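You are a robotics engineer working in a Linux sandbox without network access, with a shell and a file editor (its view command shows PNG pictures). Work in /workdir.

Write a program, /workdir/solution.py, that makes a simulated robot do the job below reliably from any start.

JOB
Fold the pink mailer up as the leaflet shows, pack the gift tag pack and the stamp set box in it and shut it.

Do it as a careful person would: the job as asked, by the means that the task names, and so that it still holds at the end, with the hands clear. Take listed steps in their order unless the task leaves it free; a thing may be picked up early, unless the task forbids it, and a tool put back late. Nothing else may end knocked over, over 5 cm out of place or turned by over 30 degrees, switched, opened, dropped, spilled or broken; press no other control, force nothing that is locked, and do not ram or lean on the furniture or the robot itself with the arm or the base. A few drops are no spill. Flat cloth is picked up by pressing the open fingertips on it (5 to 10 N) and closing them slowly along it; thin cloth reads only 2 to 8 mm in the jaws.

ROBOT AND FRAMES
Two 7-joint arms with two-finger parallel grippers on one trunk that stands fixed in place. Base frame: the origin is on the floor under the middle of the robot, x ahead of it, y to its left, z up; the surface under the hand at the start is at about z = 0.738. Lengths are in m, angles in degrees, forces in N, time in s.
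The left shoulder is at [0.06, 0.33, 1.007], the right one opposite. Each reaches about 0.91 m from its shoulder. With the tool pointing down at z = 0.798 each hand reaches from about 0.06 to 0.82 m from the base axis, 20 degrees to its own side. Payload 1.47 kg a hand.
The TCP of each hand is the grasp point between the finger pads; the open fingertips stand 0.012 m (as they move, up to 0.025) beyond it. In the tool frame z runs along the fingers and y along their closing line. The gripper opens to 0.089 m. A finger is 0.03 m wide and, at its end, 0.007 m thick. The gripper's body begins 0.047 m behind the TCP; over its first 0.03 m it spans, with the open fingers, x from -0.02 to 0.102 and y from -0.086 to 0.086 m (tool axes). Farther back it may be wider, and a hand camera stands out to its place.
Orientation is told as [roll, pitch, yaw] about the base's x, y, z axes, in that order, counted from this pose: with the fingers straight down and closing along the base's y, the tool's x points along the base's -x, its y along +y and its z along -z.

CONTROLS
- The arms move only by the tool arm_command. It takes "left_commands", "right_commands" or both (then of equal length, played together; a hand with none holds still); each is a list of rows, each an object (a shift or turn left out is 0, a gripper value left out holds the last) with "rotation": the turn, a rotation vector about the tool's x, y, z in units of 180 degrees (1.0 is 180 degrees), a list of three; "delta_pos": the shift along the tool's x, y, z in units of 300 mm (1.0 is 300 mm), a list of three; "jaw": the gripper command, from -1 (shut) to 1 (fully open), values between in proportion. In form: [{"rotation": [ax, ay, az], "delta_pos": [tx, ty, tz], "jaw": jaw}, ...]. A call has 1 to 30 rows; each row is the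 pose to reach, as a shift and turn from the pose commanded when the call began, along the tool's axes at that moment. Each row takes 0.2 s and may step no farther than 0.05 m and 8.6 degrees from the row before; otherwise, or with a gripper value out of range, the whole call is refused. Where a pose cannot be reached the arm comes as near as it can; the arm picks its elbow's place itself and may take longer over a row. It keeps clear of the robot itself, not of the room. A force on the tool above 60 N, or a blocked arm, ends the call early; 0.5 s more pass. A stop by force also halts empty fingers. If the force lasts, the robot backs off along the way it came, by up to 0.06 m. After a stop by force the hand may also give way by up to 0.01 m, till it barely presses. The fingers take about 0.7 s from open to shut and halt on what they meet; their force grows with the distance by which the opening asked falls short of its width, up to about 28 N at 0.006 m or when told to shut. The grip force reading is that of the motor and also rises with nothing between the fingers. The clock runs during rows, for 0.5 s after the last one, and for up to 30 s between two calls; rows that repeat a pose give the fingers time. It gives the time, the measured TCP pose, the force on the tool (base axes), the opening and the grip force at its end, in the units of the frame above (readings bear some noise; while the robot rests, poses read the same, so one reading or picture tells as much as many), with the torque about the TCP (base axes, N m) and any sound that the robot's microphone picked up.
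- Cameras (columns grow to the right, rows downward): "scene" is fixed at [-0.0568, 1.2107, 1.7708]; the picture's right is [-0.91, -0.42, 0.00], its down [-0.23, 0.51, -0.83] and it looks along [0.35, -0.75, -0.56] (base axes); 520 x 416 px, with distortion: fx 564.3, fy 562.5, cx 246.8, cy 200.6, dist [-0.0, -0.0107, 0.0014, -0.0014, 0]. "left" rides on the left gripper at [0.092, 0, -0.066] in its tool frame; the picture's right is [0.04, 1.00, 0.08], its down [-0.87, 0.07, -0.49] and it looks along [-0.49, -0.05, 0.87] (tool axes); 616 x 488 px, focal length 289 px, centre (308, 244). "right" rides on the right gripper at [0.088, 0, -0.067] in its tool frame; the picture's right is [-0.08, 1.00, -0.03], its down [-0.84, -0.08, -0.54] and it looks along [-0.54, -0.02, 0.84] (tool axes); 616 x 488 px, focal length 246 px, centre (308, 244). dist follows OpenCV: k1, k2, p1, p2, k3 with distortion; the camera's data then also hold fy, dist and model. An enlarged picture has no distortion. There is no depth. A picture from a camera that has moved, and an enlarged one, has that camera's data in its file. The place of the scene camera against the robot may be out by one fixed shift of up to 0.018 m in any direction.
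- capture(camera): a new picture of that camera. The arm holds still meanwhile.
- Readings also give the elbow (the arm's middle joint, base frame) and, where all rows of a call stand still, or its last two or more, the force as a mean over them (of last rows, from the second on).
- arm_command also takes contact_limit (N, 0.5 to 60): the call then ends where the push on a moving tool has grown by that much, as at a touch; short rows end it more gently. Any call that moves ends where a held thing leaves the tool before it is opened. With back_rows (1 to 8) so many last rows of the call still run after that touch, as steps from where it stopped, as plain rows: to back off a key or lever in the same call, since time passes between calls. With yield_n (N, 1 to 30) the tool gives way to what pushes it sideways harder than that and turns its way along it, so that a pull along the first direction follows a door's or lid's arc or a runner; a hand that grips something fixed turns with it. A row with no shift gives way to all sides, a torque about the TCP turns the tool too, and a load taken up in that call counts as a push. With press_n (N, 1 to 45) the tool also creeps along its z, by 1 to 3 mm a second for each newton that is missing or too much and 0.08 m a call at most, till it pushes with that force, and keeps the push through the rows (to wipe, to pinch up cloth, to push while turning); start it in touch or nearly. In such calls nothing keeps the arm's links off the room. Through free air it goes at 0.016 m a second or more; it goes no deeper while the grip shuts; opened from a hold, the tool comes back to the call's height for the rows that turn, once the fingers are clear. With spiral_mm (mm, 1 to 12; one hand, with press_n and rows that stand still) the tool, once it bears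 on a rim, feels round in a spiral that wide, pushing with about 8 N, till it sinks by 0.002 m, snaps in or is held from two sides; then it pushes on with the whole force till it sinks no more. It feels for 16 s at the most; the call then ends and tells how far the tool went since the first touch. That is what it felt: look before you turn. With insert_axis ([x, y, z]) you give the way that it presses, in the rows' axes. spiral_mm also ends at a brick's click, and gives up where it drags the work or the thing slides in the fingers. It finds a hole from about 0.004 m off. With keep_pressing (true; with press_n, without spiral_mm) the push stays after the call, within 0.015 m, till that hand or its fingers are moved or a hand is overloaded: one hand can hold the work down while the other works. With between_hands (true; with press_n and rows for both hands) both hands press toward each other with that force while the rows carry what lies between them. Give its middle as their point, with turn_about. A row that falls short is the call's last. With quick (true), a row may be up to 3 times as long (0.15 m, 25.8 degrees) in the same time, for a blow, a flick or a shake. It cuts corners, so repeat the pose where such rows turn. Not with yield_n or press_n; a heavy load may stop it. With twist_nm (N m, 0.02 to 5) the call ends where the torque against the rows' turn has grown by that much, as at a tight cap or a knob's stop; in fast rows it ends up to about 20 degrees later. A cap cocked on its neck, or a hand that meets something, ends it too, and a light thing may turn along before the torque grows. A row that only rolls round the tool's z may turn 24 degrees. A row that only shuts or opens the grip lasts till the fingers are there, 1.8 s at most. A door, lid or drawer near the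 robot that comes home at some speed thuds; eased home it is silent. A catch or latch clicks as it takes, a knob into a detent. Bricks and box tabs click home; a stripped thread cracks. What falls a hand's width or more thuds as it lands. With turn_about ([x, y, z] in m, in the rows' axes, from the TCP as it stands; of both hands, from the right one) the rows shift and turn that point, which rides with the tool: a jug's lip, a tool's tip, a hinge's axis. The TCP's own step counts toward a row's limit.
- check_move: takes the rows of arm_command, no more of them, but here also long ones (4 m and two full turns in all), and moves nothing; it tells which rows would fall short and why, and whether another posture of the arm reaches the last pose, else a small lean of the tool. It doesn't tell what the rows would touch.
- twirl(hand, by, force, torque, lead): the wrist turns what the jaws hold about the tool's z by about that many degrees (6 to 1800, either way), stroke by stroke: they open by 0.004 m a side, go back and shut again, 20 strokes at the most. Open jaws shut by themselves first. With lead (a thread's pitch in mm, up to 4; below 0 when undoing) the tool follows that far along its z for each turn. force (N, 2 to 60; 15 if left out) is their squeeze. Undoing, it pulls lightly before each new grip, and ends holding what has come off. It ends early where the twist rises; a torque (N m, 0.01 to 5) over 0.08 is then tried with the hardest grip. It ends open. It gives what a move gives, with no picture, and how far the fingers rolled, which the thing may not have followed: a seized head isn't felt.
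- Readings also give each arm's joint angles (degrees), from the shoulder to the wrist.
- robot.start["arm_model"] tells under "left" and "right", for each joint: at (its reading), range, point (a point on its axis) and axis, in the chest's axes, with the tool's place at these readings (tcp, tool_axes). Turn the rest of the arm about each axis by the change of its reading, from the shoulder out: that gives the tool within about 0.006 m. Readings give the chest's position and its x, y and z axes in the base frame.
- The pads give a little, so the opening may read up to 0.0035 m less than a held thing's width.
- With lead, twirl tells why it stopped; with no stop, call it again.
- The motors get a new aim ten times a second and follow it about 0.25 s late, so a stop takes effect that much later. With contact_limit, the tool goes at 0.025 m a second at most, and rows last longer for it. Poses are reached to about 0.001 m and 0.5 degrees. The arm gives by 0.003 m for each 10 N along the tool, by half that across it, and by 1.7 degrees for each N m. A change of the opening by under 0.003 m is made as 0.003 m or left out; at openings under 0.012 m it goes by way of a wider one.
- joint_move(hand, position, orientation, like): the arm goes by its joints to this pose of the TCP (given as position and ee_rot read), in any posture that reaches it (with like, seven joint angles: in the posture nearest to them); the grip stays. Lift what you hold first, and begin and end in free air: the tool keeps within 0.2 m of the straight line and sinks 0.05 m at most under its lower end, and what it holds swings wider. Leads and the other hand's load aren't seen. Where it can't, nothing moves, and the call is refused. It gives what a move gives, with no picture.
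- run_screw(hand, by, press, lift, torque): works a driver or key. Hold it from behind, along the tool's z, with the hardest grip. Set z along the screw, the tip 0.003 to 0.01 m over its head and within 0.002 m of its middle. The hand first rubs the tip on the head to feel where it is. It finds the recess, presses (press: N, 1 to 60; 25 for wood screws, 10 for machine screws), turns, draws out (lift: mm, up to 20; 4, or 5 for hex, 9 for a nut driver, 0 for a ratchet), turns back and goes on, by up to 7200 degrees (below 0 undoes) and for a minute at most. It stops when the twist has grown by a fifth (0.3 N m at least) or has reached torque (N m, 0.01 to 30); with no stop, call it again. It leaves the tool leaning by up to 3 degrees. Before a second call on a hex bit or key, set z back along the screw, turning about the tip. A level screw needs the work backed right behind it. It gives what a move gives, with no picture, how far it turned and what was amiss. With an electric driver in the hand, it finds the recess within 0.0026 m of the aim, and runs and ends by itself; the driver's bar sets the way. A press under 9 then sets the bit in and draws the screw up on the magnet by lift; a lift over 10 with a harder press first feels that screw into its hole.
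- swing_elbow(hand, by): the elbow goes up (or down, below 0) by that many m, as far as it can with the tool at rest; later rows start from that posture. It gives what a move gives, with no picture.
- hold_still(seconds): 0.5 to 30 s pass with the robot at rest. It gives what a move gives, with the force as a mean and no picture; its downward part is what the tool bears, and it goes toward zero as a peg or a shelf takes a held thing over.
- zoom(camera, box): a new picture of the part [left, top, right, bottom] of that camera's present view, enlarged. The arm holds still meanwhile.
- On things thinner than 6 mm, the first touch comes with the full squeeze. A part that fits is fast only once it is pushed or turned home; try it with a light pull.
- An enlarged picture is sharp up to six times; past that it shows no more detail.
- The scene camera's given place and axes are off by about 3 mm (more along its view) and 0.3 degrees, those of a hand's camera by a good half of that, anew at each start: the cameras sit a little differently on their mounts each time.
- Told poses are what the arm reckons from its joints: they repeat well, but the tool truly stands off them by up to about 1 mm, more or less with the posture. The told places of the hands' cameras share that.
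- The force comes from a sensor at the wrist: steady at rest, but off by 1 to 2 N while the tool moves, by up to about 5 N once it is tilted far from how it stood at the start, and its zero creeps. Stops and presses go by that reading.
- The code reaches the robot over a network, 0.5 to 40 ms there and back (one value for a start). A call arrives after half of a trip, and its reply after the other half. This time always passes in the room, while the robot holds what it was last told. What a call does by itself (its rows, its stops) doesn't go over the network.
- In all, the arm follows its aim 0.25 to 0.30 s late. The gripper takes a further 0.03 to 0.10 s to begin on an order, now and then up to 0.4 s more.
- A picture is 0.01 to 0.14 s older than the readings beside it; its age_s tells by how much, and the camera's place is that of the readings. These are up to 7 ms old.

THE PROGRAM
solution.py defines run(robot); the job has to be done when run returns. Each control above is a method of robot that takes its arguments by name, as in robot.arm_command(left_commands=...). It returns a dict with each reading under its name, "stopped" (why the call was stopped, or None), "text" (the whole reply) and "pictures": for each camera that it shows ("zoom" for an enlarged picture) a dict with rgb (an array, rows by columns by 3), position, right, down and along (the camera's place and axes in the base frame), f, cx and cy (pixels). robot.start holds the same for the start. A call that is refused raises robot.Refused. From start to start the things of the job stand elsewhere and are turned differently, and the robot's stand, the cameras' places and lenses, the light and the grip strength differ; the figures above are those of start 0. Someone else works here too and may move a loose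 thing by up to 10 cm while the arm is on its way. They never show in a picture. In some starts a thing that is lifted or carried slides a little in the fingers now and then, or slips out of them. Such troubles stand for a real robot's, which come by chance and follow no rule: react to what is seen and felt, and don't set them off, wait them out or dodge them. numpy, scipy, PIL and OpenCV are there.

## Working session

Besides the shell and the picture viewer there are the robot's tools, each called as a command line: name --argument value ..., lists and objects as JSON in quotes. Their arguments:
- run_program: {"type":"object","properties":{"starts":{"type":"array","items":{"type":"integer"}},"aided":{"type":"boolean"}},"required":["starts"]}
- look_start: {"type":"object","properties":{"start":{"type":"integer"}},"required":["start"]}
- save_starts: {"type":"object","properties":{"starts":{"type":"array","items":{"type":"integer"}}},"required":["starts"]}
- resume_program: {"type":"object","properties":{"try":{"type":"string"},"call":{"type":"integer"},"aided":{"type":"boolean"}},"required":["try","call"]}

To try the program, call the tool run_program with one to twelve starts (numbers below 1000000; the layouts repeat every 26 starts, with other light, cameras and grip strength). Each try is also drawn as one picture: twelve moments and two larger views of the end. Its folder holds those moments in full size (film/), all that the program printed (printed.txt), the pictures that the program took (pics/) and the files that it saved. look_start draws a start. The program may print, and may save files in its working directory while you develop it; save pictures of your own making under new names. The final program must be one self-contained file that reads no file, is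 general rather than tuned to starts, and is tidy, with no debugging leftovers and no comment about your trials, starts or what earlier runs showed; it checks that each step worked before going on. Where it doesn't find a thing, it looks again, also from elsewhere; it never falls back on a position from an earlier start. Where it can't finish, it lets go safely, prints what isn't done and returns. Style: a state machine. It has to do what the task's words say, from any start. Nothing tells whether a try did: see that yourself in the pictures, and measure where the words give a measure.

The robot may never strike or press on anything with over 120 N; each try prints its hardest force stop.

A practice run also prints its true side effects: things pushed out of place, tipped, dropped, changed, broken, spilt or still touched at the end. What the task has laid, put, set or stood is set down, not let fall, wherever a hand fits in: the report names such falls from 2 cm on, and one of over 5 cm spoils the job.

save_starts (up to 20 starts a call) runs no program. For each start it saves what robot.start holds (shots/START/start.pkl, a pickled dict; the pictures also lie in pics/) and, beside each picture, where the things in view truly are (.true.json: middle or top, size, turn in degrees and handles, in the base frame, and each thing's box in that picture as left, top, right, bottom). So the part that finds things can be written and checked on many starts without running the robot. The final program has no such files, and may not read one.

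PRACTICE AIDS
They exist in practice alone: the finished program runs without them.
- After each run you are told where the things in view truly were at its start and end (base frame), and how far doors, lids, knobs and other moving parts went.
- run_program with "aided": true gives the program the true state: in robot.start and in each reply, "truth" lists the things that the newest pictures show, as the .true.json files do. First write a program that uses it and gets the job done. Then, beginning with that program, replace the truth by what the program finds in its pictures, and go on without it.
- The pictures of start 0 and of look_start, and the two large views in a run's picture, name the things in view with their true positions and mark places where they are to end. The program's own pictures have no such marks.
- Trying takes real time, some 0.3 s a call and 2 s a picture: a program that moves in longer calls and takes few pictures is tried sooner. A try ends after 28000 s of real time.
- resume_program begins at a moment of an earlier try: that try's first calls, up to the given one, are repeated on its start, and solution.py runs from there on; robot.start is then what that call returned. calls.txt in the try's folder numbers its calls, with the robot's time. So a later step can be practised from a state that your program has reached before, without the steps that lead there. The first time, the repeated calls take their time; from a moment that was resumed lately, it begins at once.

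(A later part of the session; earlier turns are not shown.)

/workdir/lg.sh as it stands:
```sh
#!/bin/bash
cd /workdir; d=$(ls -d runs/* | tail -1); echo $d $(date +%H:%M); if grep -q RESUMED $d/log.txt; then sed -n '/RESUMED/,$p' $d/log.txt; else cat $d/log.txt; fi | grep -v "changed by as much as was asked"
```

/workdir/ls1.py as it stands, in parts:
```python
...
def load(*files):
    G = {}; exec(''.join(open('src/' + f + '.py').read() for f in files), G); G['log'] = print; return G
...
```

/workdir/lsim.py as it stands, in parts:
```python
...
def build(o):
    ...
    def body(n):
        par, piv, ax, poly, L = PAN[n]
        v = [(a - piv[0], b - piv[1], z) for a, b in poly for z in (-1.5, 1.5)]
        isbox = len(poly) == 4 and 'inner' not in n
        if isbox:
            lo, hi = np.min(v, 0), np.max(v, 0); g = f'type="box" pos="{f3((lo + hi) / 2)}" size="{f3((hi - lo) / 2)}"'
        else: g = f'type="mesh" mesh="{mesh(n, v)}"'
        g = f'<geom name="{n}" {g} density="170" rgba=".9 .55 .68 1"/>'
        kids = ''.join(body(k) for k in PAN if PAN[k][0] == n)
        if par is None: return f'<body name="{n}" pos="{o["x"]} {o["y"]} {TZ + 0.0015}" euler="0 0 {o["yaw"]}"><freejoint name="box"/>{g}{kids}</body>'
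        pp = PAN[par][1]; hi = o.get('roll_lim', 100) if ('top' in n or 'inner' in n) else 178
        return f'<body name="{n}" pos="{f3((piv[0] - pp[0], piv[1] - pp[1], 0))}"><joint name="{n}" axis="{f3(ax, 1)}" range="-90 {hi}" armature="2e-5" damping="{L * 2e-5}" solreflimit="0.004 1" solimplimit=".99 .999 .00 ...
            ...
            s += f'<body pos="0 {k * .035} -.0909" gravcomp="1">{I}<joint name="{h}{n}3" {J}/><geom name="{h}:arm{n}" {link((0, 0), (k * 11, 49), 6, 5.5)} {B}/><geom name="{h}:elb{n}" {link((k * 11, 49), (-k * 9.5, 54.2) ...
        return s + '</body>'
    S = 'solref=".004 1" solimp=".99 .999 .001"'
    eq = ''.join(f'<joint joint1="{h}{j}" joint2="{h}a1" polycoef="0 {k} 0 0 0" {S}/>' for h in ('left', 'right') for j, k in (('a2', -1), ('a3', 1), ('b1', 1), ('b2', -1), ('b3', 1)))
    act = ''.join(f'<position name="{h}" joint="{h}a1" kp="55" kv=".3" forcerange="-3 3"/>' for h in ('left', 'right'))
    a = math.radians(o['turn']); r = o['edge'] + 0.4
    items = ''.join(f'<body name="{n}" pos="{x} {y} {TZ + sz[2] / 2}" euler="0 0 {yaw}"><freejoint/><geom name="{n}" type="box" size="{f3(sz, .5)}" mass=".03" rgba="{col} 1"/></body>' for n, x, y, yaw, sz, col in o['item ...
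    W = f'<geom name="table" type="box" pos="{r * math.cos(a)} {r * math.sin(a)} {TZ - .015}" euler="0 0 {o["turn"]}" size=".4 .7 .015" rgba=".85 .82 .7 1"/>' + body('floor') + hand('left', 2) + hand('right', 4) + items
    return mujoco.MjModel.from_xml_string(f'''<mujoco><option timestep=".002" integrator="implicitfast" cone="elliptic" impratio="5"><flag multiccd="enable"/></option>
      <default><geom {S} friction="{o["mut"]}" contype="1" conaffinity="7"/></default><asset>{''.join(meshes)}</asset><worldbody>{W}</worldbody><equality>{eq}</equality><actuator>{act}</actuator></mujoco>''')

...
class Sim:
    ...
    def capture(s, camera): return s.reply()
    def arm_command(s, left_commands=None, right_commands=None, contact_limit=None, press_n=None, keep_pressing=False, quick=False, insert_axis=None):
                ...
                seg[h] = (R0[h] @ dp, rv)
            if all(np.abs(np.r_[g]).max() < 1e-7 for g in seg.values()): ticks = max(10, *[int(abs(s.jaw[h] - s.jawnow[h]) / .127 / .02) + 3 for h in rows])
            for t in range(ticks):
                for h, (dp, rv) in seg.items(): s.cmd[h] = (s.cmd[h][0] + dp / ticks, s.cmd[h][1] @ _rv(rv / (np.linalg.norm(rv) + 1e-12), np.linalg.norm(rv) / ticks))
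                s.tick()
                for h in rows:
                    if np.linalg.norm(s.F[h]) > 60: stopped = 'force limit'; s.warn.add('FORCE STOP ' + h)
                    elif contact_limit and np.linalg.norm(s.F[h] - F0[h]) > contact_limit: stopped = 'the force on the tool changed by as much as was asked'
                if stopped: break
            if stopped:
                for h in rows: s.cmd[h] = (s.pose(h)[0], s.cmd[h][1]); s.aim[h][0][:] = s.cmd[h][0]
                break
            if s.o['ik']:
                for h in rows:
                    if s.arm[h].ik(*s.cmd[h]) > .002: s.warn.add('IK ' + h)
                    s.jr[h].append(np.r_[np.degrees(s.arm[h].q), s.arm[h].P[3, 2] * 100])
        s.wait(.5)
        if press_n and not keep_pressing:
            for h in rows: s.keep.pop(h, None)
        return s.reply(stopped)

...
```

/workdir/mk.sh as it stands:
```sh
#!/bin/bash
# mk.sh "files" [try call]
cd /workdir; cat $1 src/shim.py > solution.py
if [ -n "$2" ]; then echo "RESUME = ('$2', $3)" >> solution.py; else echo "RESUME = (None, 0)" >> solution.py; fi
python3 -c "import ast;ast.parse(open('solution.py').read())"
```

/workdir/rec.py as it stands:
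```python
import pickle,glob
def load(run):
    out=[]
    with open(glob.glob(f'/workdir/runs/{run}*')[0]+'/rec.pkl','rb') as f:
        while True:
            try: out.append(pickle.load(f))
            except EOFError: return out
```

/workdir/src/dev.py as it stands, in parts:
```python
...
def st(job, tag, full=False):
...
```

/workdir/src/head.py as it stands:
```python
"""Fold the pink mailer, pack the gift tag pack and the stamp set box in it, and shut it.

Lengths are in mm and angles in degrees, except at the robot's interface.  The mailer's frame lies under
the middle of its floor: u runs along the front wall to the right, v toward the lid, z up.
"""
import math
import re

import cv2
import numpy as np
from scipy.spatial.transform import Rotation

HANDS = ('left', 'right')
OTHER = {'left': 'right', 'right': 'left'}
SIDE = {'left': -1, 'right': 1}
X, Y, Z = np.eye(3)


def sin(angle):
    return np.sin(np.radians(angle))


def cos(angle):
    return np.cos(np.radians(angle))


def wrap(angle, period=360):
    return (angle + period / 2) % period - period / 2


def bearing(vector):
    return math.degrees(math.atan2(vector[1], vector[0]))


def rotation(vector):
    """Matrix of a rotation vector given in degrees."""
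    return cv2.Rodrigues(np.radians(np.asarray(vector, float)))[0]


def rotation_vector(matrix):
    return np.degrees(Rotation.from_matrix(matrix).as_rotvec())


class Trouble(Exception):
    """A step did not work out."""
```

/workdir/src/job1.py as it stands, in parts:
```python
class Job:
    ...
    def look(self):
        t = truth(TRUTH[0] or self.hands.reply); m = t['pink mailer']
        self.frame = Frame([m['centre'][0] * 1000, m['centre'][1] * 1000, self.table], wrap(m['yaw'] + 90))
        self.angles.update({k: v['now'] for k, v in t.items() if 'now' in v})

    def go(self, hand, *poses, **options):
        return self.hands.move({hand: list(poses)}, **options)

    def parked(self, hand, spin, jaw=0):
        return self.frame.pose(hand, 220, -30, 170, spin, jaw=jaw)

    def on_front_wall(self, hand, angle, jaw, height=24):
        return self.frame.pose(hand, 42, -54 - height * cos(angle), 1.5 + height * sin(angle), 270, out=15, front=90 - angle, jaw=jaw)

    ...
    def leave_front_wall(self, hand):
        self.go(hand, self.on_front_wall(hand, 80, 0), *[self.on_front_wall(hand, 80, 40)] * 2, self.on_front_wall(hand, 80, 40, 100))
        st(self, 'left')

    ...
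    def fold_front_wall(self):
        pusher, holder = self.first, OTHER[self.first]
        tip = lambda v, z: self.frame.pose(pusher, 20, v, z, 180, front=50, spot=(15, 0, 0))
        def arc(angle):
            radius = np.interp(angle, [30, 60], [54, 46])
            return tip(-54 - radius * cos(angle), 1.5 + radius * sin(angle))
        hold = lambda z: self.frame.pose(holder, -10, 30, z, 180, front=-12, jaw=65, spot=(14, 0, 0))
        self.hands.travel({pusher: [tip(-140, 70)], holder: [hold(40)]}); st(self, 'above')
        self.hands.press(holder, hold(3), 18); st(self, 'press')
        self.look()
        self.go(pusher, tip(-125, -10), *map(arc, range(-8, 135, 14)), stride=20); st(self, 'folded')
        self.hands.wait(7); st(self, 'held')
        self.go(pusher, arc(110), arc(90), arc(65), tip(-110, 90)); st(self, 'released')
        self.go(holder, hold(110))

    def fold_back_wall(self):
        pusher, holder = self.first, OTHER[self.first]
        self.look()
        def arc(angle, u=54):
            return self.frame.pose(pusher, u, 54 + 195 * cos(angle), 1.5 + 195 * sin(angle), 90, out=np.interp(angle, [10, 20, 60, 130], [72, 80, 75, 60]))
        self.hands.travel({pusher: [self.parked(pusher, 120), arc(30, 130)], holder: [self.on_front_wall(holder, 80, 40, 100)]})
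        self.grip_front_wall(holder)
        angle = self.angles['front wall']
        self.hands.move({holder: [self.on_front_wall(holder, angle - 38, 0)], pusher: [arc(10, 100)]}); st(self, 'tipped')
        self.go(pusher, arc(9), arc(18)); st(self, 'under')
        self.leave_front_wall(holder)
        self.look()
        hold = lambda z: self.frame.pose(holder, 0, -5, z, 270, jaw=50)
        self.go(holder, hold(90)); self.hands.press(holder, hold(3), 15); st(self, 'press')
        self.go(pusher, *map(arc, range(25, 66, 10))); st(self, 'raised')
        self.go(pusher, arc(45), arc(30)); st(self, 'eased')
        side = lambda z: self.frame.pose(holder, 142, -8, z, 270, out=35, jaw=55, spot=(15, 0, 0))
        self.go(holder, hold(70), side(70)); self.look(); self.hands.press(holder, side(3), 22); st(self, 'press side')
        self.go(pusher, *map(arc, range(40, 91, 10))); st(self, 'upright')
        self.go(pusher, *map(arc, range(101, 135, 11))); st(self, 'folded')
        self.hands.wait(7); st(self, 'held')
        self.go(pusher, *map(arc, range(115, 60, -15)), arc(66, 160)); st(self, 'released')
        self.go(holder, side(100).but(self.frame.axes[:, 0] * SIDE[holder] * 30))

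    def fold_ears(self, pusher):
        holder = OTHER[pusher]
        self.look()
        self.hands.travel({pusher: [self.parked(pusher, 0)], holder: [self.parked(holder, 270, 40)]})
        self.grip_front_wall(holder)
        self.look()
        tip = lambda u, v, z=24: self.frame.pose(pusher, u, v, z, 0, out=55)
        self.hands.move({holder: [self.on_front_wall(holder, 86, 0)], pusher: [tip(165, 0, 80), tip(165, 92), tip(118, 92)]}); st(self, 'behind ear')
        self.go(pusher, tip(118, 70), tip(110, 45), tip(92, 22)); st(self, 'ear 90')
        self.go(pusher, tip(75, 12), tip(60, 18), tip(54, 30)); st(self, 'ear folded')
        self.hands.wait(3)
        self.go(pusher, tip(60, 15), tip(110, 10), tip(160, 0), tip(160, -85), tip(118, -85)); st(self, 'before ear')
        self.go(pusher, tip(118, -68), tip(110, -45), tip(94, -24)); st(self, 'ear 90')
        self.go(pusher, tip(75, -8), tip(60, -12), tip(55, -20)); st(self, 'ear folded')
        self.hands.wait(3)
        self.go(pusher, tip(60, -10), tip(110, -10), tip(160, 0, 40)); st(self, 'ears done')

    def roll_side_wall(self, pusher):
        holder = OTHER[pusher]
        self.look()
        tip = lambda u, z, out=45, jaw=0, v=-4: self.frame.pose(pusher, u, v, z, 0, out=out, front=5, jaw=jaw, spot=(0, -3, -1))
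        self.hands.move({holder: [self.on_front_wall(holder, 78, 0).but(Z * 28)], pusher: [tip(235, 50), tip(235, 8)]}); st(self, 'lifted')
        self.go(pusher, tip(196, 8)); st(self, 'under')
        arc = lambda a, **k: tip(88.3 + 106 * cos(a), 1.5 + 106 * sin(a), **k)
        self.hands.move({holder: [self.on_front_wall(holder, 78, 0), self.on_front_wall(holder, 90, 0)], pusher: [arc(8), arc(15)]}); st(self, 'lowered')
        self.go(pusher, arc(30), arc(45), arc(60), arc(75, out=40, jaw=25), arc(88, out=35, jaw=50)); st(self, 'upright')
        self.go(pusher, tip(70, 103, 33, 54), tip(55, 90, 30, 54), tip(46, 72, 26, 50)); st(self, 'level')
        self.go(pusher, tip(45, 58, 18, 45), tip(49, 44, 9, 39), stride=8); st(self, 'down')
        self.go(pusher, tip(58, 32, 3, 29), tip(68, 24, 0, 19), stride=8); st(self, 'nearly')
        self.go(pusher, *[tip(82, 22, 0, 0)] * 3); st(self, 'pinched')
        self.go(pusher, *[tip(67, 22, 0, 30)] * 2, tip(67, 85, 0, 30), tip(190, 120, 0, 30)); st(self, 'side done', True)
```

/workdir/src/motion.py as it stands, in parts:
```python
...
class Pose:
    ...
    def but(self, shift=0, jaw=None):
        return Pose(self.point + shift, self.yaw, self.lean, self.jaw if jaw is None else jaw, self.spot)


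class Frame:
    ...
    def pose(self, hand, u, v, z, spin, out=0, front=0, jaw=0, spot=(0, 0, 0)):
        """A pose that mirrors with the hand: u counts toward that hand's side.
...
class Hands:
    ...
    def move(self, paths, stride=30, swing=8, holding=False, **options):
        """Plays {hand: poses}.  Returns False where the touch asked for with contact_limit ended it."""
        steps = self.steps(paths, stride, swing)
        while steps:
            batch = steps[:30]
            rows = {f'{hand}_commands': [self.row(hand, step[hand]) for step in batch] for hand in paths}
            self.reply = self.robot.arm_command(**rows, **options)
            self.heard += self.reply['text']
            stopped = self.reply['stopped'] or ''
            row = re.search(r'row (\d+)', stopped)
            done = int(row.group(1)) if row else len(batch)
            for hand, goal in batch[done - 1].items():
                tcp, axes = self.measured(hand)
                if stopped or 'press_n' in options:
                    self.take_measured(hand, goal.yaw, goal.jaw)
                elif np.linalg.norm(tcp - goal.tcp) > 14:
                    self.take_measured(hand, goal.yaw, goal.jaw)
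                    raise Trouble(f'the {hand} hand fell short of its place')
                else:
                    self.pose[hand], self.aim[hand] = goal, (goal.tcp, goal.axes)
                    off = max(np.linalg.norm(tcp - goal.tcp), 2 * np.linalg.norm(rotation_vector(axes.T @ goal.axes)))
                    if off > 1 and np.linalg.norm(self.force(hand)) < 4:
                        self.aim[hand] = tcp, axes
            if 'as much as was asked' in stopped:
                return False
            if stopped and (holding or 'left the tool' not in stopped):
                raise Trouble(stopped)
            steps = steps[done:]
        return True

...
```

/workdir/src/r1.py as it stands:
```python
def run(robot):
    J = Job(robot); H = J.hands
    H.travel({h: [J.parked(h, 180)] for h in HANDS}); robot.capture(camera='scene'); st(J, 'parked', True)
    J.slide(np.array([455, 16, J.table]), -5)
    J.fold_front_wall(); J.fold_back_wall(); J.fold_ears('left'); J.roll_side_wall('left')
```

View /workdir/pics/m.png

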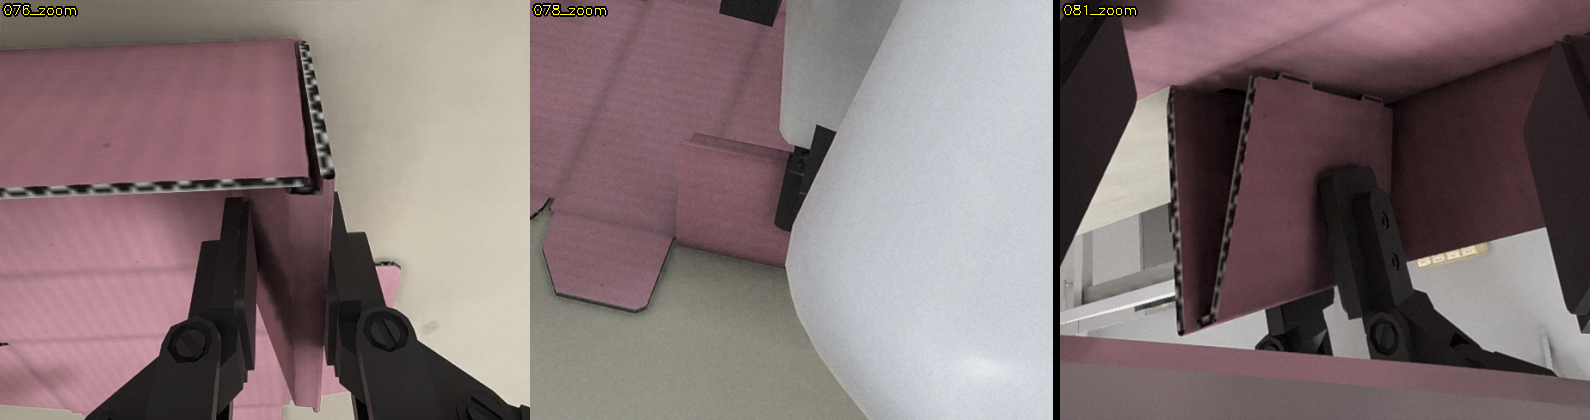

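```bash
cd /workdir
sed -i 's/density="170"/density="330"/' lsim.py && python3 - <<'EOF'
s=open('src/job1.py').read()
s=s.replace("def on_front_wall(self, hand, angle, jaw, height=24):","def on_front_wall(self, hand, angle, jaw, height=30):").replace("270, out=15, front=90 - angle","270, out=25, front=90 - angle").replace("self.frame.pose(hand, 42, -54","self.frame.pose(hand, 36, -54")
s=s.replace("90, out=np.interp(angle, [10, 20, 60, 130], [72, 80, 75, 60]))","180 - angle, out=np.interp(angle, [2, 18, 60, 130], [45, 80, 75, 60]))")
s=s.replace("[self.parked(pusher, 120), arc(30, 130)]","[self.parked(pusher, 180), arc(2, 110).but(Z * 70)]")
s=s.replace("holder, angle - 38, 0)], pusher: [arc(10, 100)]","holder, 28, 0)], pusher: [arc(2, 100)]")
s=s.replace("self.go(pusher, arc(9), arc(18)); st(self, 'under')","self.go(pusher, arc(2, 50), arc(18, 50)); st(self, 'under')")
s=s.replace("def arc(angle, u=54):","def arc(angle, u=50):").replace("195 * cos(angle), 1.5 + 195","186 * cos(angle), 1.5 + 186").replace("range(101, 135, 11)","range(101, 138, 12)")
a=s.index("        tip = lambda u, z, out=45"); 
s=s[:a]+'''        tip = lambda u, z, out=45, jaw=0, v=-4: self.frame.pose(pusher, u, v, z, 0, out=out, front=3, jaw=jaw, spot=(0, 0, -1))
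        self.hands.move({holder: [self.on_front_wall(holder, 70, 0).but(Z * 24)], pusher: [tip(235, 50), tip(235, 8)]}); st(self, 'lifted')
        self.go(pusher, tip(198, 8)); st(self, 'under')
        arc = lambda a, **k: tip(88.3 + 106 * cos(a), 1.5 + 106 * sin(a), **k)
        self.hands.move({holder: [self.on_front_wall(holder, 78, 0), self.on_front_wall(holder, 90, 0)], pusher: [arc(8), arc(15)]}); st(self, 'lowered')
        self.go(pusher, arc(30), arc(45), arc(60), arc(75, out=40, jaw=25), arc(88, out=35, jaw=50)); st(self, 'upright')
        self.go(pusher, tip(71, 104, 33, 54), tip(55, 92, 30, 54), tip(44, 72, 26, 54)); st(self, 'level')
        self.go(pusher, tip(42, 57, 18, 52), tip(48, 41, 9, 43), stride=10); st(self, 'down')
        self.go(pusher, tip(54, 34, 4, 37), tip(61, 29, 0, 30), stride=8); st(self, 'nearly')
        self.go(pusher, tip(67, 29, 0, 23), tip(73, 30, 0, 17), tip(77, 30, 0, 13)); st(self, 'closer')
        self.go(pusher, *[tip(85, 30, 0, 0)] * 2); st(self, 'pinched', True)
        self.go(pusher, *[tip(70, 30, 0, 30)] * 2, tip(70, 85, 0, 30), tip(190, 120, 0, 30)); st(self, 'side done')

'''
s=s.replace("""        self.hands.move({holder: [self.on_front_wall(holder, 86, 0)], pusher: [tip(165, 0, 80)""","""        self.hands.move({holder: [self.on_front_wall(holder, 86, 0)], pusher: [tip(165, 0, 80)""")
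open('src/job1.py','w').write(s)
s=open('src/r1.py').read().replace("J.fold_ears('left'); J.roll_side_wall('left')","J.fold_ears('left'); J.leave_front_wall('right'); J.fold_ears('right'); J.roll_side_wall('right')")
open('src/r1.py','w').write(s)
s=open('ls1.py').read().replace("J.fold_ears('left'); J.roll_side_wall('left')","J.fold_ears('left'); J.leave_front_wall('right'); J.fold_ears('right'); J.roll_side_wall('right')")
open('ls1.py','w').write(s)
s=open('src/job1.py').read()
s=s.replace("""holder: [self.parked(holder, 270, 40)]})
""","""holder: [self.parked(holder, 270, 40)]})
        self.robot.capture(camera='scene'); self.look(); st(self, 'looked', True)
""")
open('src/job1.py','w').write(s)
EOF
python3 ls1.py | cut -c1-150 | sed -n '7,200p' | grep -v "ear 90\|held"; ./mk.sh "src/head.py src/dev.py src/motion.py src/job1.py src/r1.py"
```

```text
#6 25s tipped R:w2.9 M(471 -0 749) -91 t3 bw=-2 fw=31
#7 27s under R:w2.9 M(471 -0 749) -91 t3
#8 30s left M(487 -0 746) -91 t0 bw=0 fw=54
      !  IK right
#9 34s press R:F(0 -0 15)e(0 0 0) M(487 -0 746) -91 t0
#10 36s raised R:F(0 -0 15)e(0 -0 -0) M(487 -0 746) -91 t0
#11 38s eased R:F(0 -0 15)e(0 -0 -0) M(487 -0 746) -91 t0
#12 42s press side R:F(6 -0 22)e(0 0 0) M(487 1 746) -91 t0
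#13 45s upright R:F(5 -0 23)e(-1 -0 -0) M(487 2 746) -91 t0
#14 47s folded R:F(4 -0 24)e(-1 -0 -0) M(487 2 746) -91 t0
      !  IK left
#16 57s released R:F(2 -0 25)e(-2 -0 -0) M(487 2 746) -91 t0
      !  IK left
#17 60s looked M(487 2 746) -91 t0 bw=0 fw=54 lbe=-0 lfe=-0 liw=-0 llw=-0 low=0 lwt=-0 lid=-0 rbe=-0 rfe=-0 riw=-0 rlw=-0 row=0 rwt=-0 tf=-0
#18 63s gripped R:F(0 -1 2)e(0 -0 1) R:w2.9 M(488 2 746) -91 t0
#19 66s behind ear R:F(0 -0 2)e(0 -0 1) R:w2.9 M(488 2 746) -91 t0 fw=86
      !  IK left
#21 69s ear folded R:F(0 -0 2)e(0 -0 1) R:w2.9 M(488 2 746) -91 t0
#22 74s before ear R:w2.9 M(488 2 746) -91 t0
#24 76s ear folded L:F(-2 1 -0)e(-1 0 -0) R:F(2 -1 1)e(1 -0 1) R:w2.9 M(488 2 746) -91 t0 lfe=148
#25 81s ears done R:w2.9 M(488 2 746) -91 t0 lfe=82
#26 83s left M(505 2 746) -91 t0 fw=54
#27 86s looked M(505 2 746) -91 t0 bw=0 fw=54 lbe=-0 lfe=82 liw=-0 llw=-0 low=0 lwt=-0 lid=-0 rbe=-0 rfe=-0 riw=-0 rlw=-0 row=0 rwt=-0 tf=-0
#28 89s gripped L:F(-0 -1 2)e(-0 -0 1) L:w2.9 M(505 2 746) -91 t0
#29 92s behind ear L:F(-0 -0 2)e(-0 -0 1) L:w2.9 M(505 2 746) -91 t0 fw=86
#31 94s ear folded L:F(-0 -0 2)e(-0 -0 1) L:w2.9 M(505 2 746) -91 t0
#32 100s before ear L:w2.9 M(505 2 746) -91 t0
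#34 102s ear folded L:F(-2 -1 1)e(-1 -0 0) L:w2.9 R:F(2 1 -0)e(1 0 -0) M(505 3 746) -91 t0 rfe=148
#35 107s ears done L:w2.9 M(505 2 746) -91 t0 rfe=82
#36 108s lifted L:w2.9 M(505 2 762) -91 t8 bw=3 fw=62 lid=3 tf=1
#37 109s under L:F(-13 -3 -1)e(-4 -1 -0) L:w2.9 R:F(13 3 1)e(4 1 1) M(504 9 764) -90 t4 bw=-0 fw=67 lid=1 riw=15 row=-8 rwt=9
      ! r:riba/riw=8
#38 110s lowered L:F(-10 -1 5)e(-3 -0 2) L:w2.9 R:F(7 1 4)e(2 0 1) M(505 7 747) -90 t0 fw=90 riw=25 row=0 rwt=15 tf=-0
      ! r:riba/riw=11
#39 112s upright L:F(-2 0 1)e(-1 0 0) L:w2.9 R:F(1 -0 1)e(0 -0 0) M(506 4 746) -90 t0 rfe=88 riw=21 row=72 rwt=22
      ! r:riba/riw=7
#40 113s level L:F(-2 0 1)e(-1 0 0) L:w2.9 R:F(1 -0 2)e(1 -0 1) M(506 4 746) -90 t0 rfe=90 riw=25 row=90 rwt=57
#41 114s down L:F(-1 0 1)e(-0 0 0) L:w2.9 R:F(1 0 4)e(-0 0 1) M(505 4 746) -90 t0 riw=29 row=87 rwt=96
#42 115s nearly L:w2.9 R:F(-1 -0 4)e(-1 0 0) M(505 3 746) -91 t0 riw=49 row=89 rwt=100
#43 116s closer L:w2.9 M(505 3 746) -91 t0 riw=75
#44 117s pinched L:w2.9 R:F(-0 -1 2)e(-1 -0 -0) R:w9.4 M(506 3 746) -91 t0 bw=0 fw=90 lbe=-0 lfe=82 liw=-0 llw=-0 low=0 lwt=-0 lid=-0 rbe=-0 rfe=90 ri
#45 120s side done L:w2.9 M(505 3 747) -91 t0
```

```bash
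cd /workdir && python3 ls1.py | cut -c1-150 | head -8; python3 -c "
from rec import load
R=load('014')
for i in (9,10,11,12,15,16,17,18,19,37,45,46,47,48): r=R[i][1]; print(i, r['right_wrist_force'], r['right_moment'], r['right_ee_rot'], r['left_wrist_force'])
for i in (7,10,17,23,29,30,36,37,39,43,46,47,49,53): r=R[i][1]; print(i, r['left_joint angles'], r['right_joint angles'])
"
```

```text
#0 4s above M(440 0 746) -90 t0
#1 6s press R:F(-0 2 18)e(0 0 0) M(440 -0 746) -90 t0
#2 9s folded L:F(-0 -5 3)e(-0 -2 1) R:F(-0 2 19)e(-0 -0 -0) M(468 -0 746) -91 t0 fw=94
#3 16s held L:F(-0 -6 1)e(-0 -2 0) R:F(-0 2 18)e(-0 -0 -0) M(468 -0 746) -91 t0
#4 18s released R:F(-0 1 18)e(-0 -0 -0) M(470 -0 746) -91 t0 fw=54
#5 24s gripped R:F(0 -1 2)e(0 -0 1) R:w2.9 M(470 -0 746) -91 t0
#6 25s tipped R:w2.9 M(471 -0 749) -91 t3 bw=-2 fw=31
#7 27s under R:w2.9 M(471 -0 749) -91 t3
9 [-1.5, -4.3, 17.7] [-0.33, -0.18, 0.02] [0.1, -11.1, -179.1] [0.1, -0.1, 0.5]
10 [0.1, -2.8, 18.2] [-0.16, -0.24, -0.13] [-0.2, -10.8, -179.4] [-3.6, -0.4, 0.9]
11 [0.5, -2.5, 17.7] [-0.2, -0.22, -0.12] [-0.1, -10.8, -179.4] [-3.1, -0.3, 0.8]
12 [0.5, -2.8, 17.8] [-0.17, -0.21, -0.12] [-0.1, -10.8, -179.4] [0.3, -0.1, 0.5]
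15 [0.2, -0.2, 0.0] [0.03, 0.03, 0.01] [-10.4, -14.4, 93.9] [0.2, 0.5, 0.9]
16 [0.0, 0.1, 0.1] [-0.03, 0.0, 0.02] [-14.8, -14.6, 94.7] [-0.1, 0.3, 0.0]
17 [1.0, 0.4, 1.4] [0.06, 0.16, -0.02] [-53.3, -9.2, 102.7] [0.1, 0.7, -0.1]
18 [0.0, -2.8, 4.3] [0.09, 0.03, -0.74] [-53.5, -9.2, 101.3] [0.9, 2.7, 0.3]
19 [0.2, -0.2, 0.1] [0.04, 0.04, 0.01] [-10.5, -14.8, 93.6] [0.0, -0.1, 0.2]
37 [-0.5, -0.5, 1.2] [-0.05, 0.0, 0.0] [-4.3, -14.9, 89.2] [0.2, -0.2, 0.1]
45 [0.2, -0.1, 0.0] [-0.04, -0.02, -0.01] [-4.3, -14.9, 89.2] [-0.1, -0.1, 0.0]
46 [0.2, -0.1, -0.8] [0.01, 0.02, 0.02] [-12.3, -14.6, 91.1] [0.0, 0.1, -0.2]
47 [0.3, -0.9, -0.3] [0.06, 0.02, -0.02] [-12.3, -14.7, 91.0] [0.0, 0.5, -0.1]
48 [-0.4, -0.6, 1.8] [0.15, -0.02, -0.06] [-0.3, -15.3, 87.9] [-0.4, 0.5, -0.6]
7 [54.9, -2.2, 22.2, 155.4, -78.2, 49.2, 144.9] [54.9, 30.9, -18.2, 101.6, 18.9, 60.0, 26.1]
10 [43.4, 11.6, 12.4, 145.9, -102.8, 42.9, 149.4] [55.6, 35.1, -18.6, 102.5, 21.6, 54.5, 24.5]
17 [130.6, -100.6, -99.7, 83.9, -24.7, 51.1, -89.0] [66.3, 35.3, 5.9, 157.2, 47.7, -64.5, 109.9]
23 [119.3, -89.1, -93.7, 114.6, -21.9, 39.7, -75.9] [64.5, 26.7, -22.6, 118.8, 17.2, 37.5, 122.3]
29 [108.0, -81.4, -91.0, 132.7, -23.4, 34.3, -68.8] [44.9, 13.1, -26.0, 141.9, 77.0, 39.1, 44.5]
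30 [91.5, -70.9, -92.1, 160.3, -29.6, 22.1, -64.4] [44.9, 13.1, -25.9, 141.9, 77.0, 39.1, 44.4]
36 [99.0, -59.9, -65.5, 133.9, -52.3, 84.8, -124.1] [36.9, 6.1, 6.6, 152.8, 0.0, 0.6, 133.5]
37 [108.5, -101.4, -100.4, 118.8, -58.8, 51.1, -151.7] [23.1, 7.7, 19.4, 145.1, 20.8, 15.1, 113.9]
39 [108.4, -99.7, -105.7, 130.8, -67.4, 40.9, -141.1] [23.2, 7.7, 19.4, 145.2, 20.7, 15.1, 114.0]
43 [101.4, -98.7, -109.3, 140.3, -73.6, 39.4, -137.1] [23.1, 7.7, 19.4, 145.1, 20.8, 15.2, 113.8]
46 [79.8, -93.7, -103.8, 138.4, -64.3, 56.5, -158.5] [26.5, 1.1, 17.9, 150.7, 9.8, 9.5, 125.3]
47 [84.2, -93.7, -105.0, 139.9, -67.3, 52.6, -153.7] [26.5, 1.1, 17.9, 150.7, 9.9, 9.5, 125.4]
49 [99.7, -81.6, -89.0, 142.7, -67.6, 51.8, -128.2] [17.8, 9.2, 22.9, 141.9, 21.5, 20.6, 112.6]
53 [131.8, -59.1, -94.0, 131.8, -73.5, 65.4, -102.1] [17.8, 9.3, 22.9, 142.0, 21.6, 20.5, 112.9]
```

```bash
cd /workdir && sed -i 's/density="330"/density="300"/' lsim.py && python3 - <<'EOF'
s=open('src/job1.py').read()
s=s.replace("180 - angle, out=","max(180 - angle, 75), out=")
s=s.replace("self.go(pusher, tip(-125, -10), *map(arc, range(-8, 135, 14)), stride=20)","self.go(pusher, tip(-132, -12), *map(arc, range(-12, 135, 14)), stride=20)")
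s=s.replace("self.on_front_wall(holder, 70, 0).but(Z * 24)","self.on_front_wall(holder, 70, 0).but(Z * 30)")
open('src/job1.py','w').write(s)
EOF
python3 ls1.py | cut -c1-150 | head -22 | grep -v "ear 90\|held"; ./mk.sh "src/head.py src/dev.py src/motion.py src/job1.py src/r1.py"
```

```text
#0 4s above M(440 0 746) -90 t0
#1 6s press R:F(-0 2 18)e(0 0 0) M(440 -0 746) -90 t0
#2 10s folded L:F(-0 -5 3)e(-0 -2 1) R:F(-0 1 20)e(-0 -0 -0) M(463 -0 746) -91 t0 fw=98
#4 18s released R:F(-0 1 18)e(-0 -0 -0) M(466 -0 746) -91 t0 fw=56
#5 24s gripped R:F(0 -1 2)e(0 -0 1) R:w2.9 M(466 -0 746) -91 t0
#6 25s tipped R:w2.9 M(466 -0 753) -91 t7 bw=-2 fw=35
#7 27s under R:F(0 -0 2)e(0 -0 1) R:w2.9 M(465 -0 761) -91 t15 fw=43
      ! l:riba/tf=1
#8 30s left M(475 -2 759) -90 t14 bw=2 fw=56 lid=1
      ! l:riba/tf=2 l:riba/lid=1 IK right
#9 34s press R:F(0 1 15)e(0 0 0) M(476 -2 746) -91 t0 bw=19 lid=9
      ! l:riba/tf=2
#10 36s raised R:F(0 1 15)e(-0 -0 -0) M(476 -2 746) -91 t0 bw=60 lid=14
      ! l:riba/tf=3
#11 38s eased R:F(0 1 15)e(-0 -0 -0) M(476 -2 746) -91 t0 bw=32 lid=5
      ! l:riba/tf=2
#12 42s press side R:F(7 -0 22)e(0 0 0) M(475 -0 746) -91 t0
      ! l:riba/tf=1
#13 45s upright R:F(4 -0 24)e(-1 -0 -0) M(474 1 746) -90 t0 bw=83 lid=14
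      ! l:riba/tf=2
#14 47s folded R:F(3 -0 24)e(-2 -0 -0) M(474 1 746) -90 t0 bw=119 lid=31
```

```bash
cd /workdir && sed -i 's/density="300"/density="170"/; s/<option timestep/<option gravity="0 0 -18" timestep/' lsim.py && python3 ls1.py | cut -c1-150 | sed -n '3p;7,10p'
```

```text
#2 10s folded L:F(0 -6 5)e(0 -2 2) R:F(-0 2 18)e(0 -0 -0) M(442 0 746) -90 t0 fw=124 lfe=-3 rfe=-3
#6 25s tipped R:F(-0 0 2)e(-0 0 1) R:w2.9 M(441 -0 763) -90 t18 bw=-2 fw=46
      !  IK right
#7 27s under R:F(0 0 2)e(0 0 1) R:w2.9 M(441 -1 764) -91 t19
      ! l:elba/tf=2
```

run_program --starts '[7]' --aided true

```text
start 7: the program crashed; ended at 28 s after 14 calls; force stops 0; side effects: none; picture: runs/016_start7/film.png
truly, at the start (base frame, m): pink mailer middle [0.512, 0.016, 0.751], turned -84.0 degrees; gift tag pack middle [0.59, 0.325, 0.758], turned 155.0 degrees; pink mailer inside top [0.516, 0.016, 0.752], turned -84.0 degrees; stamp set box middle [0.516, -0.27, 0.757], turned 103.0 degrees; pink mailer right front ear middle [0.441, -0.101, 0.751], turned to -0.0 degrees (shut 90.0, open 0.0); pink mailer right inner wall middle [0.531, -0.169, 0.751], turned to 0.0 degrees (shut 90.0, open 0.0); pink mailer right wall top middle [0.528, -0.136, 0.751], turned to 0.0 degrees (shut 90.0, open 0.0); pink mailer left front ear middle [0.418, 0.115, 0.751], turned to -0.0 degrees (shut 90.0, open 0.0); pink mailer left wall top middle [0.497, 0.168, 0.751], turned to 0.0 degrees (shut 90.0, open 0.0); pink mailer left inner wall middle [0.493, 0.201, 0.751], turned to 0.0 degrees (shut 90.0, open 0.0); pink mailer right outer wall middle [0.524, -0.103, 0.751], turned to -0.0 degrees (shut 90.0, open 0.0); pink mailer left outer wall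 middle [0.5, 0.134, 0.751], turned to -0.0 degrees (shut 90.0, open 0.0); pink mailer left back ear middle [0.584, 0.132, 0.751], turned to 0.0 degrees (shut 90.0, open 0.0); pink mailer front wall middle [0.428, 0.007, 0.751], turned to 0.0 degrees (shut 90.0, open 0.0); pink mailer right back ear middle [0.606, -0.084, 0.751], turned to 0.0 degrees (shut 90.0, open 0.0); pink mailer back wall middle [0.596, 0.024, 0.751], turned to -0.0 degrees (shut 90.0, open 0.0)
truly, at the end (base frame, m): pink mailer middle [0.439, 0.017, 0.751], turned -89.0 degrees; gift tag pack middle [0.59, 0.325, 0.758], turned 155.0 degrees; pink mailer inside top [0.443, 0.017, 0.752], turned -89.0 degrees; stamp set box middle [0.516, -0.27, 0.757], turned 103.0 degrees; pink mailer front wall middle [0.375, 0.015, 0.78], turned to 72.5 degrees (shut 90.0, open 0.0); pink mailer back wall middle [0.523, 0.019, 0.751], turned to 0.0 degrees (shut 90.0, open 0.0); pink mailer left front ear middle [0.373, 0.124, 0.779], turned to 0.0 degrees (shut 90.0, open 0.0); pink mailer left outer wall middle [0.435, 0.136, 0.751], turned to 0.6 degrees (shut 90.0, open 0.0); pink mailer left back ear middle [0.519, 0.128, 0.751], turned to 0.0 degrees (shut 90.0, open 0.0); pink mailer right outer wall middle [0.442, -0.102, 0.751], turned to 0.6 degrees (shut 90.0, open 0.0); pink mailer right front ear middle [0.379, -0.094, 0.779], turned to 0.0 degrees (shut 90.0, open 0.0); pink mailer right back ear middle [0.524, -0.09, 0.751], turned to 0.0 degrees (shut 90.0, open 0.0); pink mailer left wall top middle [0.435, 0.17, 0.752], turned to 0.1 degrees (shut 90.0, open 0.0); pink mailer lid middle [0.606, 0.021, 0.751], turned to -0.0 degrees (shut 90.0, open 0.0); pink mailer right wall top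 middle [0.442, -0.136, 0.751], turned to 0.1 degrees (shut 90.0, open 0.0); pink mailer left lid wing middle [0.604, 0.12, 0.751], turned to 0.0 degrees (shut 90.0, open 0.0)
truly, parts that move: pink mailer right front ear turns from 90 (shut) to 0 (open) degrees: -0 at the start, -0 to -0 on the way, 0 at the end; pink mailer right inner wall turns from 90 (shut) to 0 (open) degrees: 0 at the start, 0 to 0 on the way, -0 at the end; pink mailer right wall top turns from 90 (shut) to 0 (open) degrees: 0 at the start, 0 to 0.1 on the way, 0.1 at the end; pink mailer left front ear turns from 90 (shut) to 0 (open) degrees: -0 at the start, -0 to -0 on the way, 0 at the end; pink mailer left wall top turns from 90 (shut) to 0 (open) degrees: 0 at the start, 0 to 0.1 on the way, 0.1 at the end; pink mailer left inner wall turns from 90 (shut) to 0 (open) degrees: 0 at the start, 0 to 0 on the way, -0 at the end; pink mailer right outer wall turns from 90 (shut) to 0 (open) degrees: -0 at the start, -0 to 0.8 on the way, 0.6 at the end; pink mailer left outer wall turns from 90 (shut) to 0 (open) degrees: -0 at the start, -0 to 0.8 on the way, 0.6 at the end
Traceback (most recent call last):
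  File "solution.py", line 385, in run
    try: _run(_Shim(robot, *RESUME))
         ~~~~^^^^^^^^^^^^^^^^^^^^^^^
  File "solution.py", line 353, in run
    J.fold_front_wall(); J.fold_back_wall(); J.fold_ears('left'); J.leave_front_wall('right'); J.fold_ears('right'); J.roll_side_wall('right')
    ~~~~~~~~~~~~~~~~~^^
  File "solution.py", line 289, in fold_front_wall
    self.go(holder, hold(110))
    ~~~~~~~^^^^^^^^^^^^^^^^^^^
  File "solution.py", line 247, in go
    return self.hands.move({hand: list(poses)}, **options)
           ~~~~~~~~~~~~~~~^^^^^^^^^^^^^^^^^^^^^^^^^^^^^^^^
  File "solution.py", line 198, in move
    self.reply = self.robot.arm_command(**rows, **options)
                 ~~~~~~~~~~~~~~~~~~~~~~^^^^^^^^^^^^^^^^^^^
  File "solution.py", line 378, in call
    if isinstance(r, str): raise self.Refused(r)
                           ^^^^^^^^^^^^^^^^^^^^^
Refused: row 1 steps farther than a row can; nothing moved
```

```bash
cd /workdir && ./lg.sh | cut -c1-200
```

```text
runs/016_start7 04:12
#2 2s parked M(512 16 751) -84 t0 fw=0 lbe=0 lfe=-0 liw=0 low=-0 lwt=0 rbe=0 rfe=-0 riw=0 rlw=0 row=-0 rwt=0
#5 8s slid L:F(-2 4 9)e(0 0 0) R:F(2 3 12)e(0 0 0) M(440 16 751) -88 t0
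#7 11s above M(437 16 751) -88 t0
#9 14s press R:F(3 -4 19)e(0 0 0) R:w66.5 M(438 16 751) -88 t0
#10 18s folded L:F(1 -4 1)e(0 -3 -0) R:F(1 2 17)e(0 3 -0) R:w66.5 M(441 18 751) -89 t0 fw=124
#11 25s held L:F(0 -3 1)e(0 -3 -0) R:F(1 2 17)e(0 3 -0) R:w66.8 M(441 18 751) -89 t0
#12 27s released R:F(1 2 16)e(0 3 -0) R:w66.8 M(441 18 751) -89 t0 fw=73
real time 37
```

```bash
cd /workdir && cat > replay.py <<'EOF'
"""replay.py try ncalls : runs solution.py against a recording, shows the first new call"""
import sys, os, runpy
os.makedirs('/tmp/rp', exist_ok=True); src = open('/workdir/solution.py').read(); os.chdir('/tmp/rp')
src += f"\nRESUME = ({sys.argv[1]!r}, {sys.argv[2]})\n"
class End(BaseException): pass
class R:
    class Refused(Exception): pass
    def __getattr__(s, n):
        def f(**kw):
            if len(sys.argv) > 3: print(n, kw)
            raise End
        return f
G = {'__name__': 'x'}; exec(compile(src, '/workdir/solution.py', 'exec'), G)
try: G['run'](R())
except End: pass
EOF
python3 replay.py 016_start7 12 v; tail -4 runs/016_start7/calls.txt
```

```text
arm_command {'right_commands': [{'delta_pos': [-0.023882115067467256, 0.004526527863034253, -0.10340102415945106], 'rotation': [-0.00016764319633725533, -0.0011111044119055083, -0.00013508297398523675], 'jaw': 0.4639639639639641}, {'delta_pos': [-0.04102913384178107, 0.006209658631426258, -0.191815609675881], 'rotation': [-0.00033473382021190125, -0.0022222922089478073, -0.0002701669778095663], 'jaw': 0.4639639639639641}, {'delta_pos': [-0.058175290057056885, 0.007902580461098157, -0.28031085854737114], 'rotation': [-0.0005012718485213104, -0.0033335632340722077, -0.0004052510611472522], 'jaw': 0.4639639639639641}, {'delta_pos': [-0.07532015352680957, 0.00960522961412684, -0.3688867824842346], 'rotation':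 [-0.0006672572581321361, -0.0044449173302303765, -0.000540334273668858], 'jaw': 0.4639639639639641}]}
10 17.9 s arm_command
11 25.4 s hold_still
12 27.0 s arm_command
13 28.2 s arm_command
```

```bash
cd /workdir && python3 - <<'EOF'
s=open('src/motion.py').read()
s=s.replace("""            steps = steps[done:]
""","""            if stopped:
                steps = self.steps({hand: [step[hand] for step in steps[done - 1:]] for hand in paths}, stride, swing)
            else:
                steps = steps[done:]
""")
open('src/motion.py','w').write(s)
EOF
./mk.sh "src/head.py src/dev.py src/motion.py src/job1.py src/r1.py" 016_start7 13
```

```text
(no output)
```

resume_program --try "016_start7" --call 13 --aided true

```text
start 7: the program crashed; ended at 42 s after 6 calls; force stops 0; side effects: none; picture: runs/017_start7/film.png
truly, at the start (base frame, m): pink mailer middle [0.512, 0.016, 0.751], turned -84.0 degrees; gift tag pack middle [0.59, 0.325, 0.758], turned 155.0 degrees; pink mailer inside top [0.516, 0.016, 0.752], turned -84.0 degrees; stamp set box middle [0.516, -0.27, 0.757], turned 103.0 degrees; pink mailer right front ear middle [0.441, -0.101, 0.751], turned to -0.0 degrees (shut 90.0, open 0.0); pink mailer right inner wall middle [0.531, -0.169, 0.751], turned to 0.0 degrees (shut 90.0, open 0.0); pink mailer right wall top middle [0.528, -0.136, 0.751], turned to 0.0 degrees (shut 90.0, open 0.0); pink mailer left front ear middle [0.418, 0.115, 0.751], turned to -0.0 degrees (shut 90.0, open 0.0); pink mailer left wall top middle [0.497, 0.168, 0.751], turned to 0.0 degrees (shut 90.0, open 0.0); pink mailer left inner wall middle [0.493, 0.201, 0.751], turned to 0.0 degrees (shut 90.0, open 0.0); pink mailer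 right outer wall middle [0.524, -0.103, 0.751], turned to -0.0 degrees (shut 90.0, open 0.0); pink mailer left outer wall middle [0.5, 0.134, 0.751], turned to -0.0 degrees (shut 90.0, open 0.0); pink mailer left back ear middle [0.584, 0.132, 0.751], turned to 0.0 degrees (shut 90.0, open 0.0); pink mailer front wall middle [0.428, 0.007, 0.751], turned to 0.0 degrees (shut 90.0, open 0.0); pink mailer right back ear middle [0.606, -0.084, 0.751], turned to 0.0 degrees (shut 90.0, open 0.0); pink mailer back wall middle [0.596, 0.024, 0.751], turned to -0.0 degrees (shut 90.0, open 0.0)
truly, at the end (base frame, m): pink mailer middle [0.443, 0.007, 0.751], turned -91.0 degrees; gift tag pack middle [0.59, 0.325, 0.758], turned 155.0 degrees; pink mailer inside top [0.447, 0.007, 0.752], turned -91.0 degrees; stamp set box middle [0.516, -0.27, 0.757], turned 103.0 degrees; pink mailer left lid wing middle [0.612, 0.104, 0.751], turned to 0.2 degrees (shut 90.0, open 0.0); pink mailer front wall middle [0.38, 0.007, 0.78], turned to 72.6 degrees (shut 90.0, open 0.0); pink mailer tuck flap middle [0.69, 0.003, 0.751], turned to 0.5 degrees (shut 90.0, open 0.0); pink mailer right front ear middle [0.379, -0.101, 0.779], turned to 0.0 degrees (shut 90.0, open 0.0); pink mailer lid middle [0.611, 0.004, 0.751], turned to 0.0 degrees (shut 90.0, open 0.0); pink mailer right outer wall middle [0.442, -0.112, 0.751], turned to -0.0 degrees (shut 90.0, open 0.0); pink mailer left back ear middle [0.528, 0.114, 0.751], turned to 0.0 degrees (shut 90.0, open 0.0); pink mailer left front ear middle [0.382, 0.116, 0.779], turned to 0.0 degrees (shut 90.0, open 0.0); pink mailer right wall top middle [0.441, -0.146, 0.751], turned to 0.0 degrees (shut 90.0, open 0.0); pink mailer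 back wall middle [0.528, 0.006, 0.751], turned to 0.0 degrees (shut 90.0, open 0.0); pink mailer right back ear middle [0.525, -0.103, 0.751], turned to 0.2 degrees (shut 90.0, open 0.0); pink mailer right inner wall middle [0.441, -0.179, 0.751], turned to -0.0 degrees (shut 90.0, open 0.0)
truly, parts that move: pink mailer right front ear turns from 90 (shut) to 0 (open) degrees: -0 at the start, -0 to -0 on the way, 0 at the end; pink mailer right inner wall turns from 90 (shut) to 0 (open) degrees: 0 at the start, 0 to 0 on the way, -0 at the end; pink mailer right wall top turns from 90 (shut) to 0 (open) degrees: 0 at the start, 0 to 0.1 on the way, 0 at the end; pink mailer left front ear turns from 90 (shut) to 0 (open) degrees: -0 at the start, -0 to -0 on the way, 0 at the end; pink mailer left wall top turns from 90 (shut) to 0 (open) degrees: 0 at the start, 0 to 0.1 on the way, 0.1 at the end; pink mailer left inner wall turns from 90 (shut) to 0 (open) degrees: 0 at the start, 0 to 0 on the way, -0 at the end; pink mailer right outer wall turns from 90 (shut) to 0 (open) degrees: -0 at the start, -0 to 1.6 on the way, -0 at the end; pink mailer left outer wall turns from 90 (shut) to 0 (open) degrees: -0 at the start, -0 to 0.8 on the way, 0.6 at the end
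Traceback (most recent call last):
  File "solution.py", line 388, in run
    try: _run(_Shim(robot, *RESUME))
         ~~~~^^^^^^^^^^^^^^^^^^^^^^^
  File "solution.py", line 356, in run
    J.fold_front_wall(); J.fold_back_wall(); J.fold_ears('left'); J.leave_front_wall('right'); J.fold_ears('right'); J.roll_side_wall('right')
                         ~~~~~~~~~~~~~~~~^^
  File "solution.py", line 304, in fold_back_wall
    self.leave_front_wall(holder)
    ~~~~~~~~~~~~~~~~~~~~~^^^^^^^^
  File "solution.py", line 264, in leave_front_wall
    self.go(hand, self.on_front_wall(hand, 80, 0), *[self.on_front_wall(hand, 80, 40)] * 2, self.on_front_wall(hand, 80, 40, 100))
    ~~~~~~~^^^^^^^^^^^^^^^^^^^^^^^^^^^^^^^^^^^^^^^^^^^^^^^^^^^^^^^^^^^^^^^^^^^^^^^^^^^^^^^^^^^^^^^^^^^^^^^^^^^^^^^^^^^^^^^^^^^^^^^
  File "solution.py", line 250, in go
    return self.hands.move({hand: list(poses)}, **options)
           ~~~~~~~~~~~~~~~^^^^^^^^^^^^^^^^^^^^^^^^^^^^^^^^
  File "solution.py", line 209, in move
    raise Trouble(f'the {hand} hand fell short of its place')
<run_path>.Trouble: the right hand fell short of its place
```

```bash
cd /workdir && ./lg.sh | cut -c1-220
```

```text
runs/017_start7 04:15
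=== RESUMED
#16 35s gripped R:F(-0 1 2)e(0 0 0) R:w2.9 M(440 17 751) -89 t0
#17 37s tipped L:F(-0 0 0)e(-1 0 12) R:F(0 1 5)e(0 9 9) R:w3.2 M(442 17 753) -89 t3 fw=43 right hand out of reach, approached as far as the arm can: row 5 (row 5: the arm would meet the robot's body; short by 0.005 m and
#18 39s under L:F(-4 6 1)e(-4 4 2) R:F(5 -6 6)e(5 7 10) R:w3.2 M(442 8 760) -92 t10 bw=2 fw=50 lid=4 row=2 tf=2
real time 19
```

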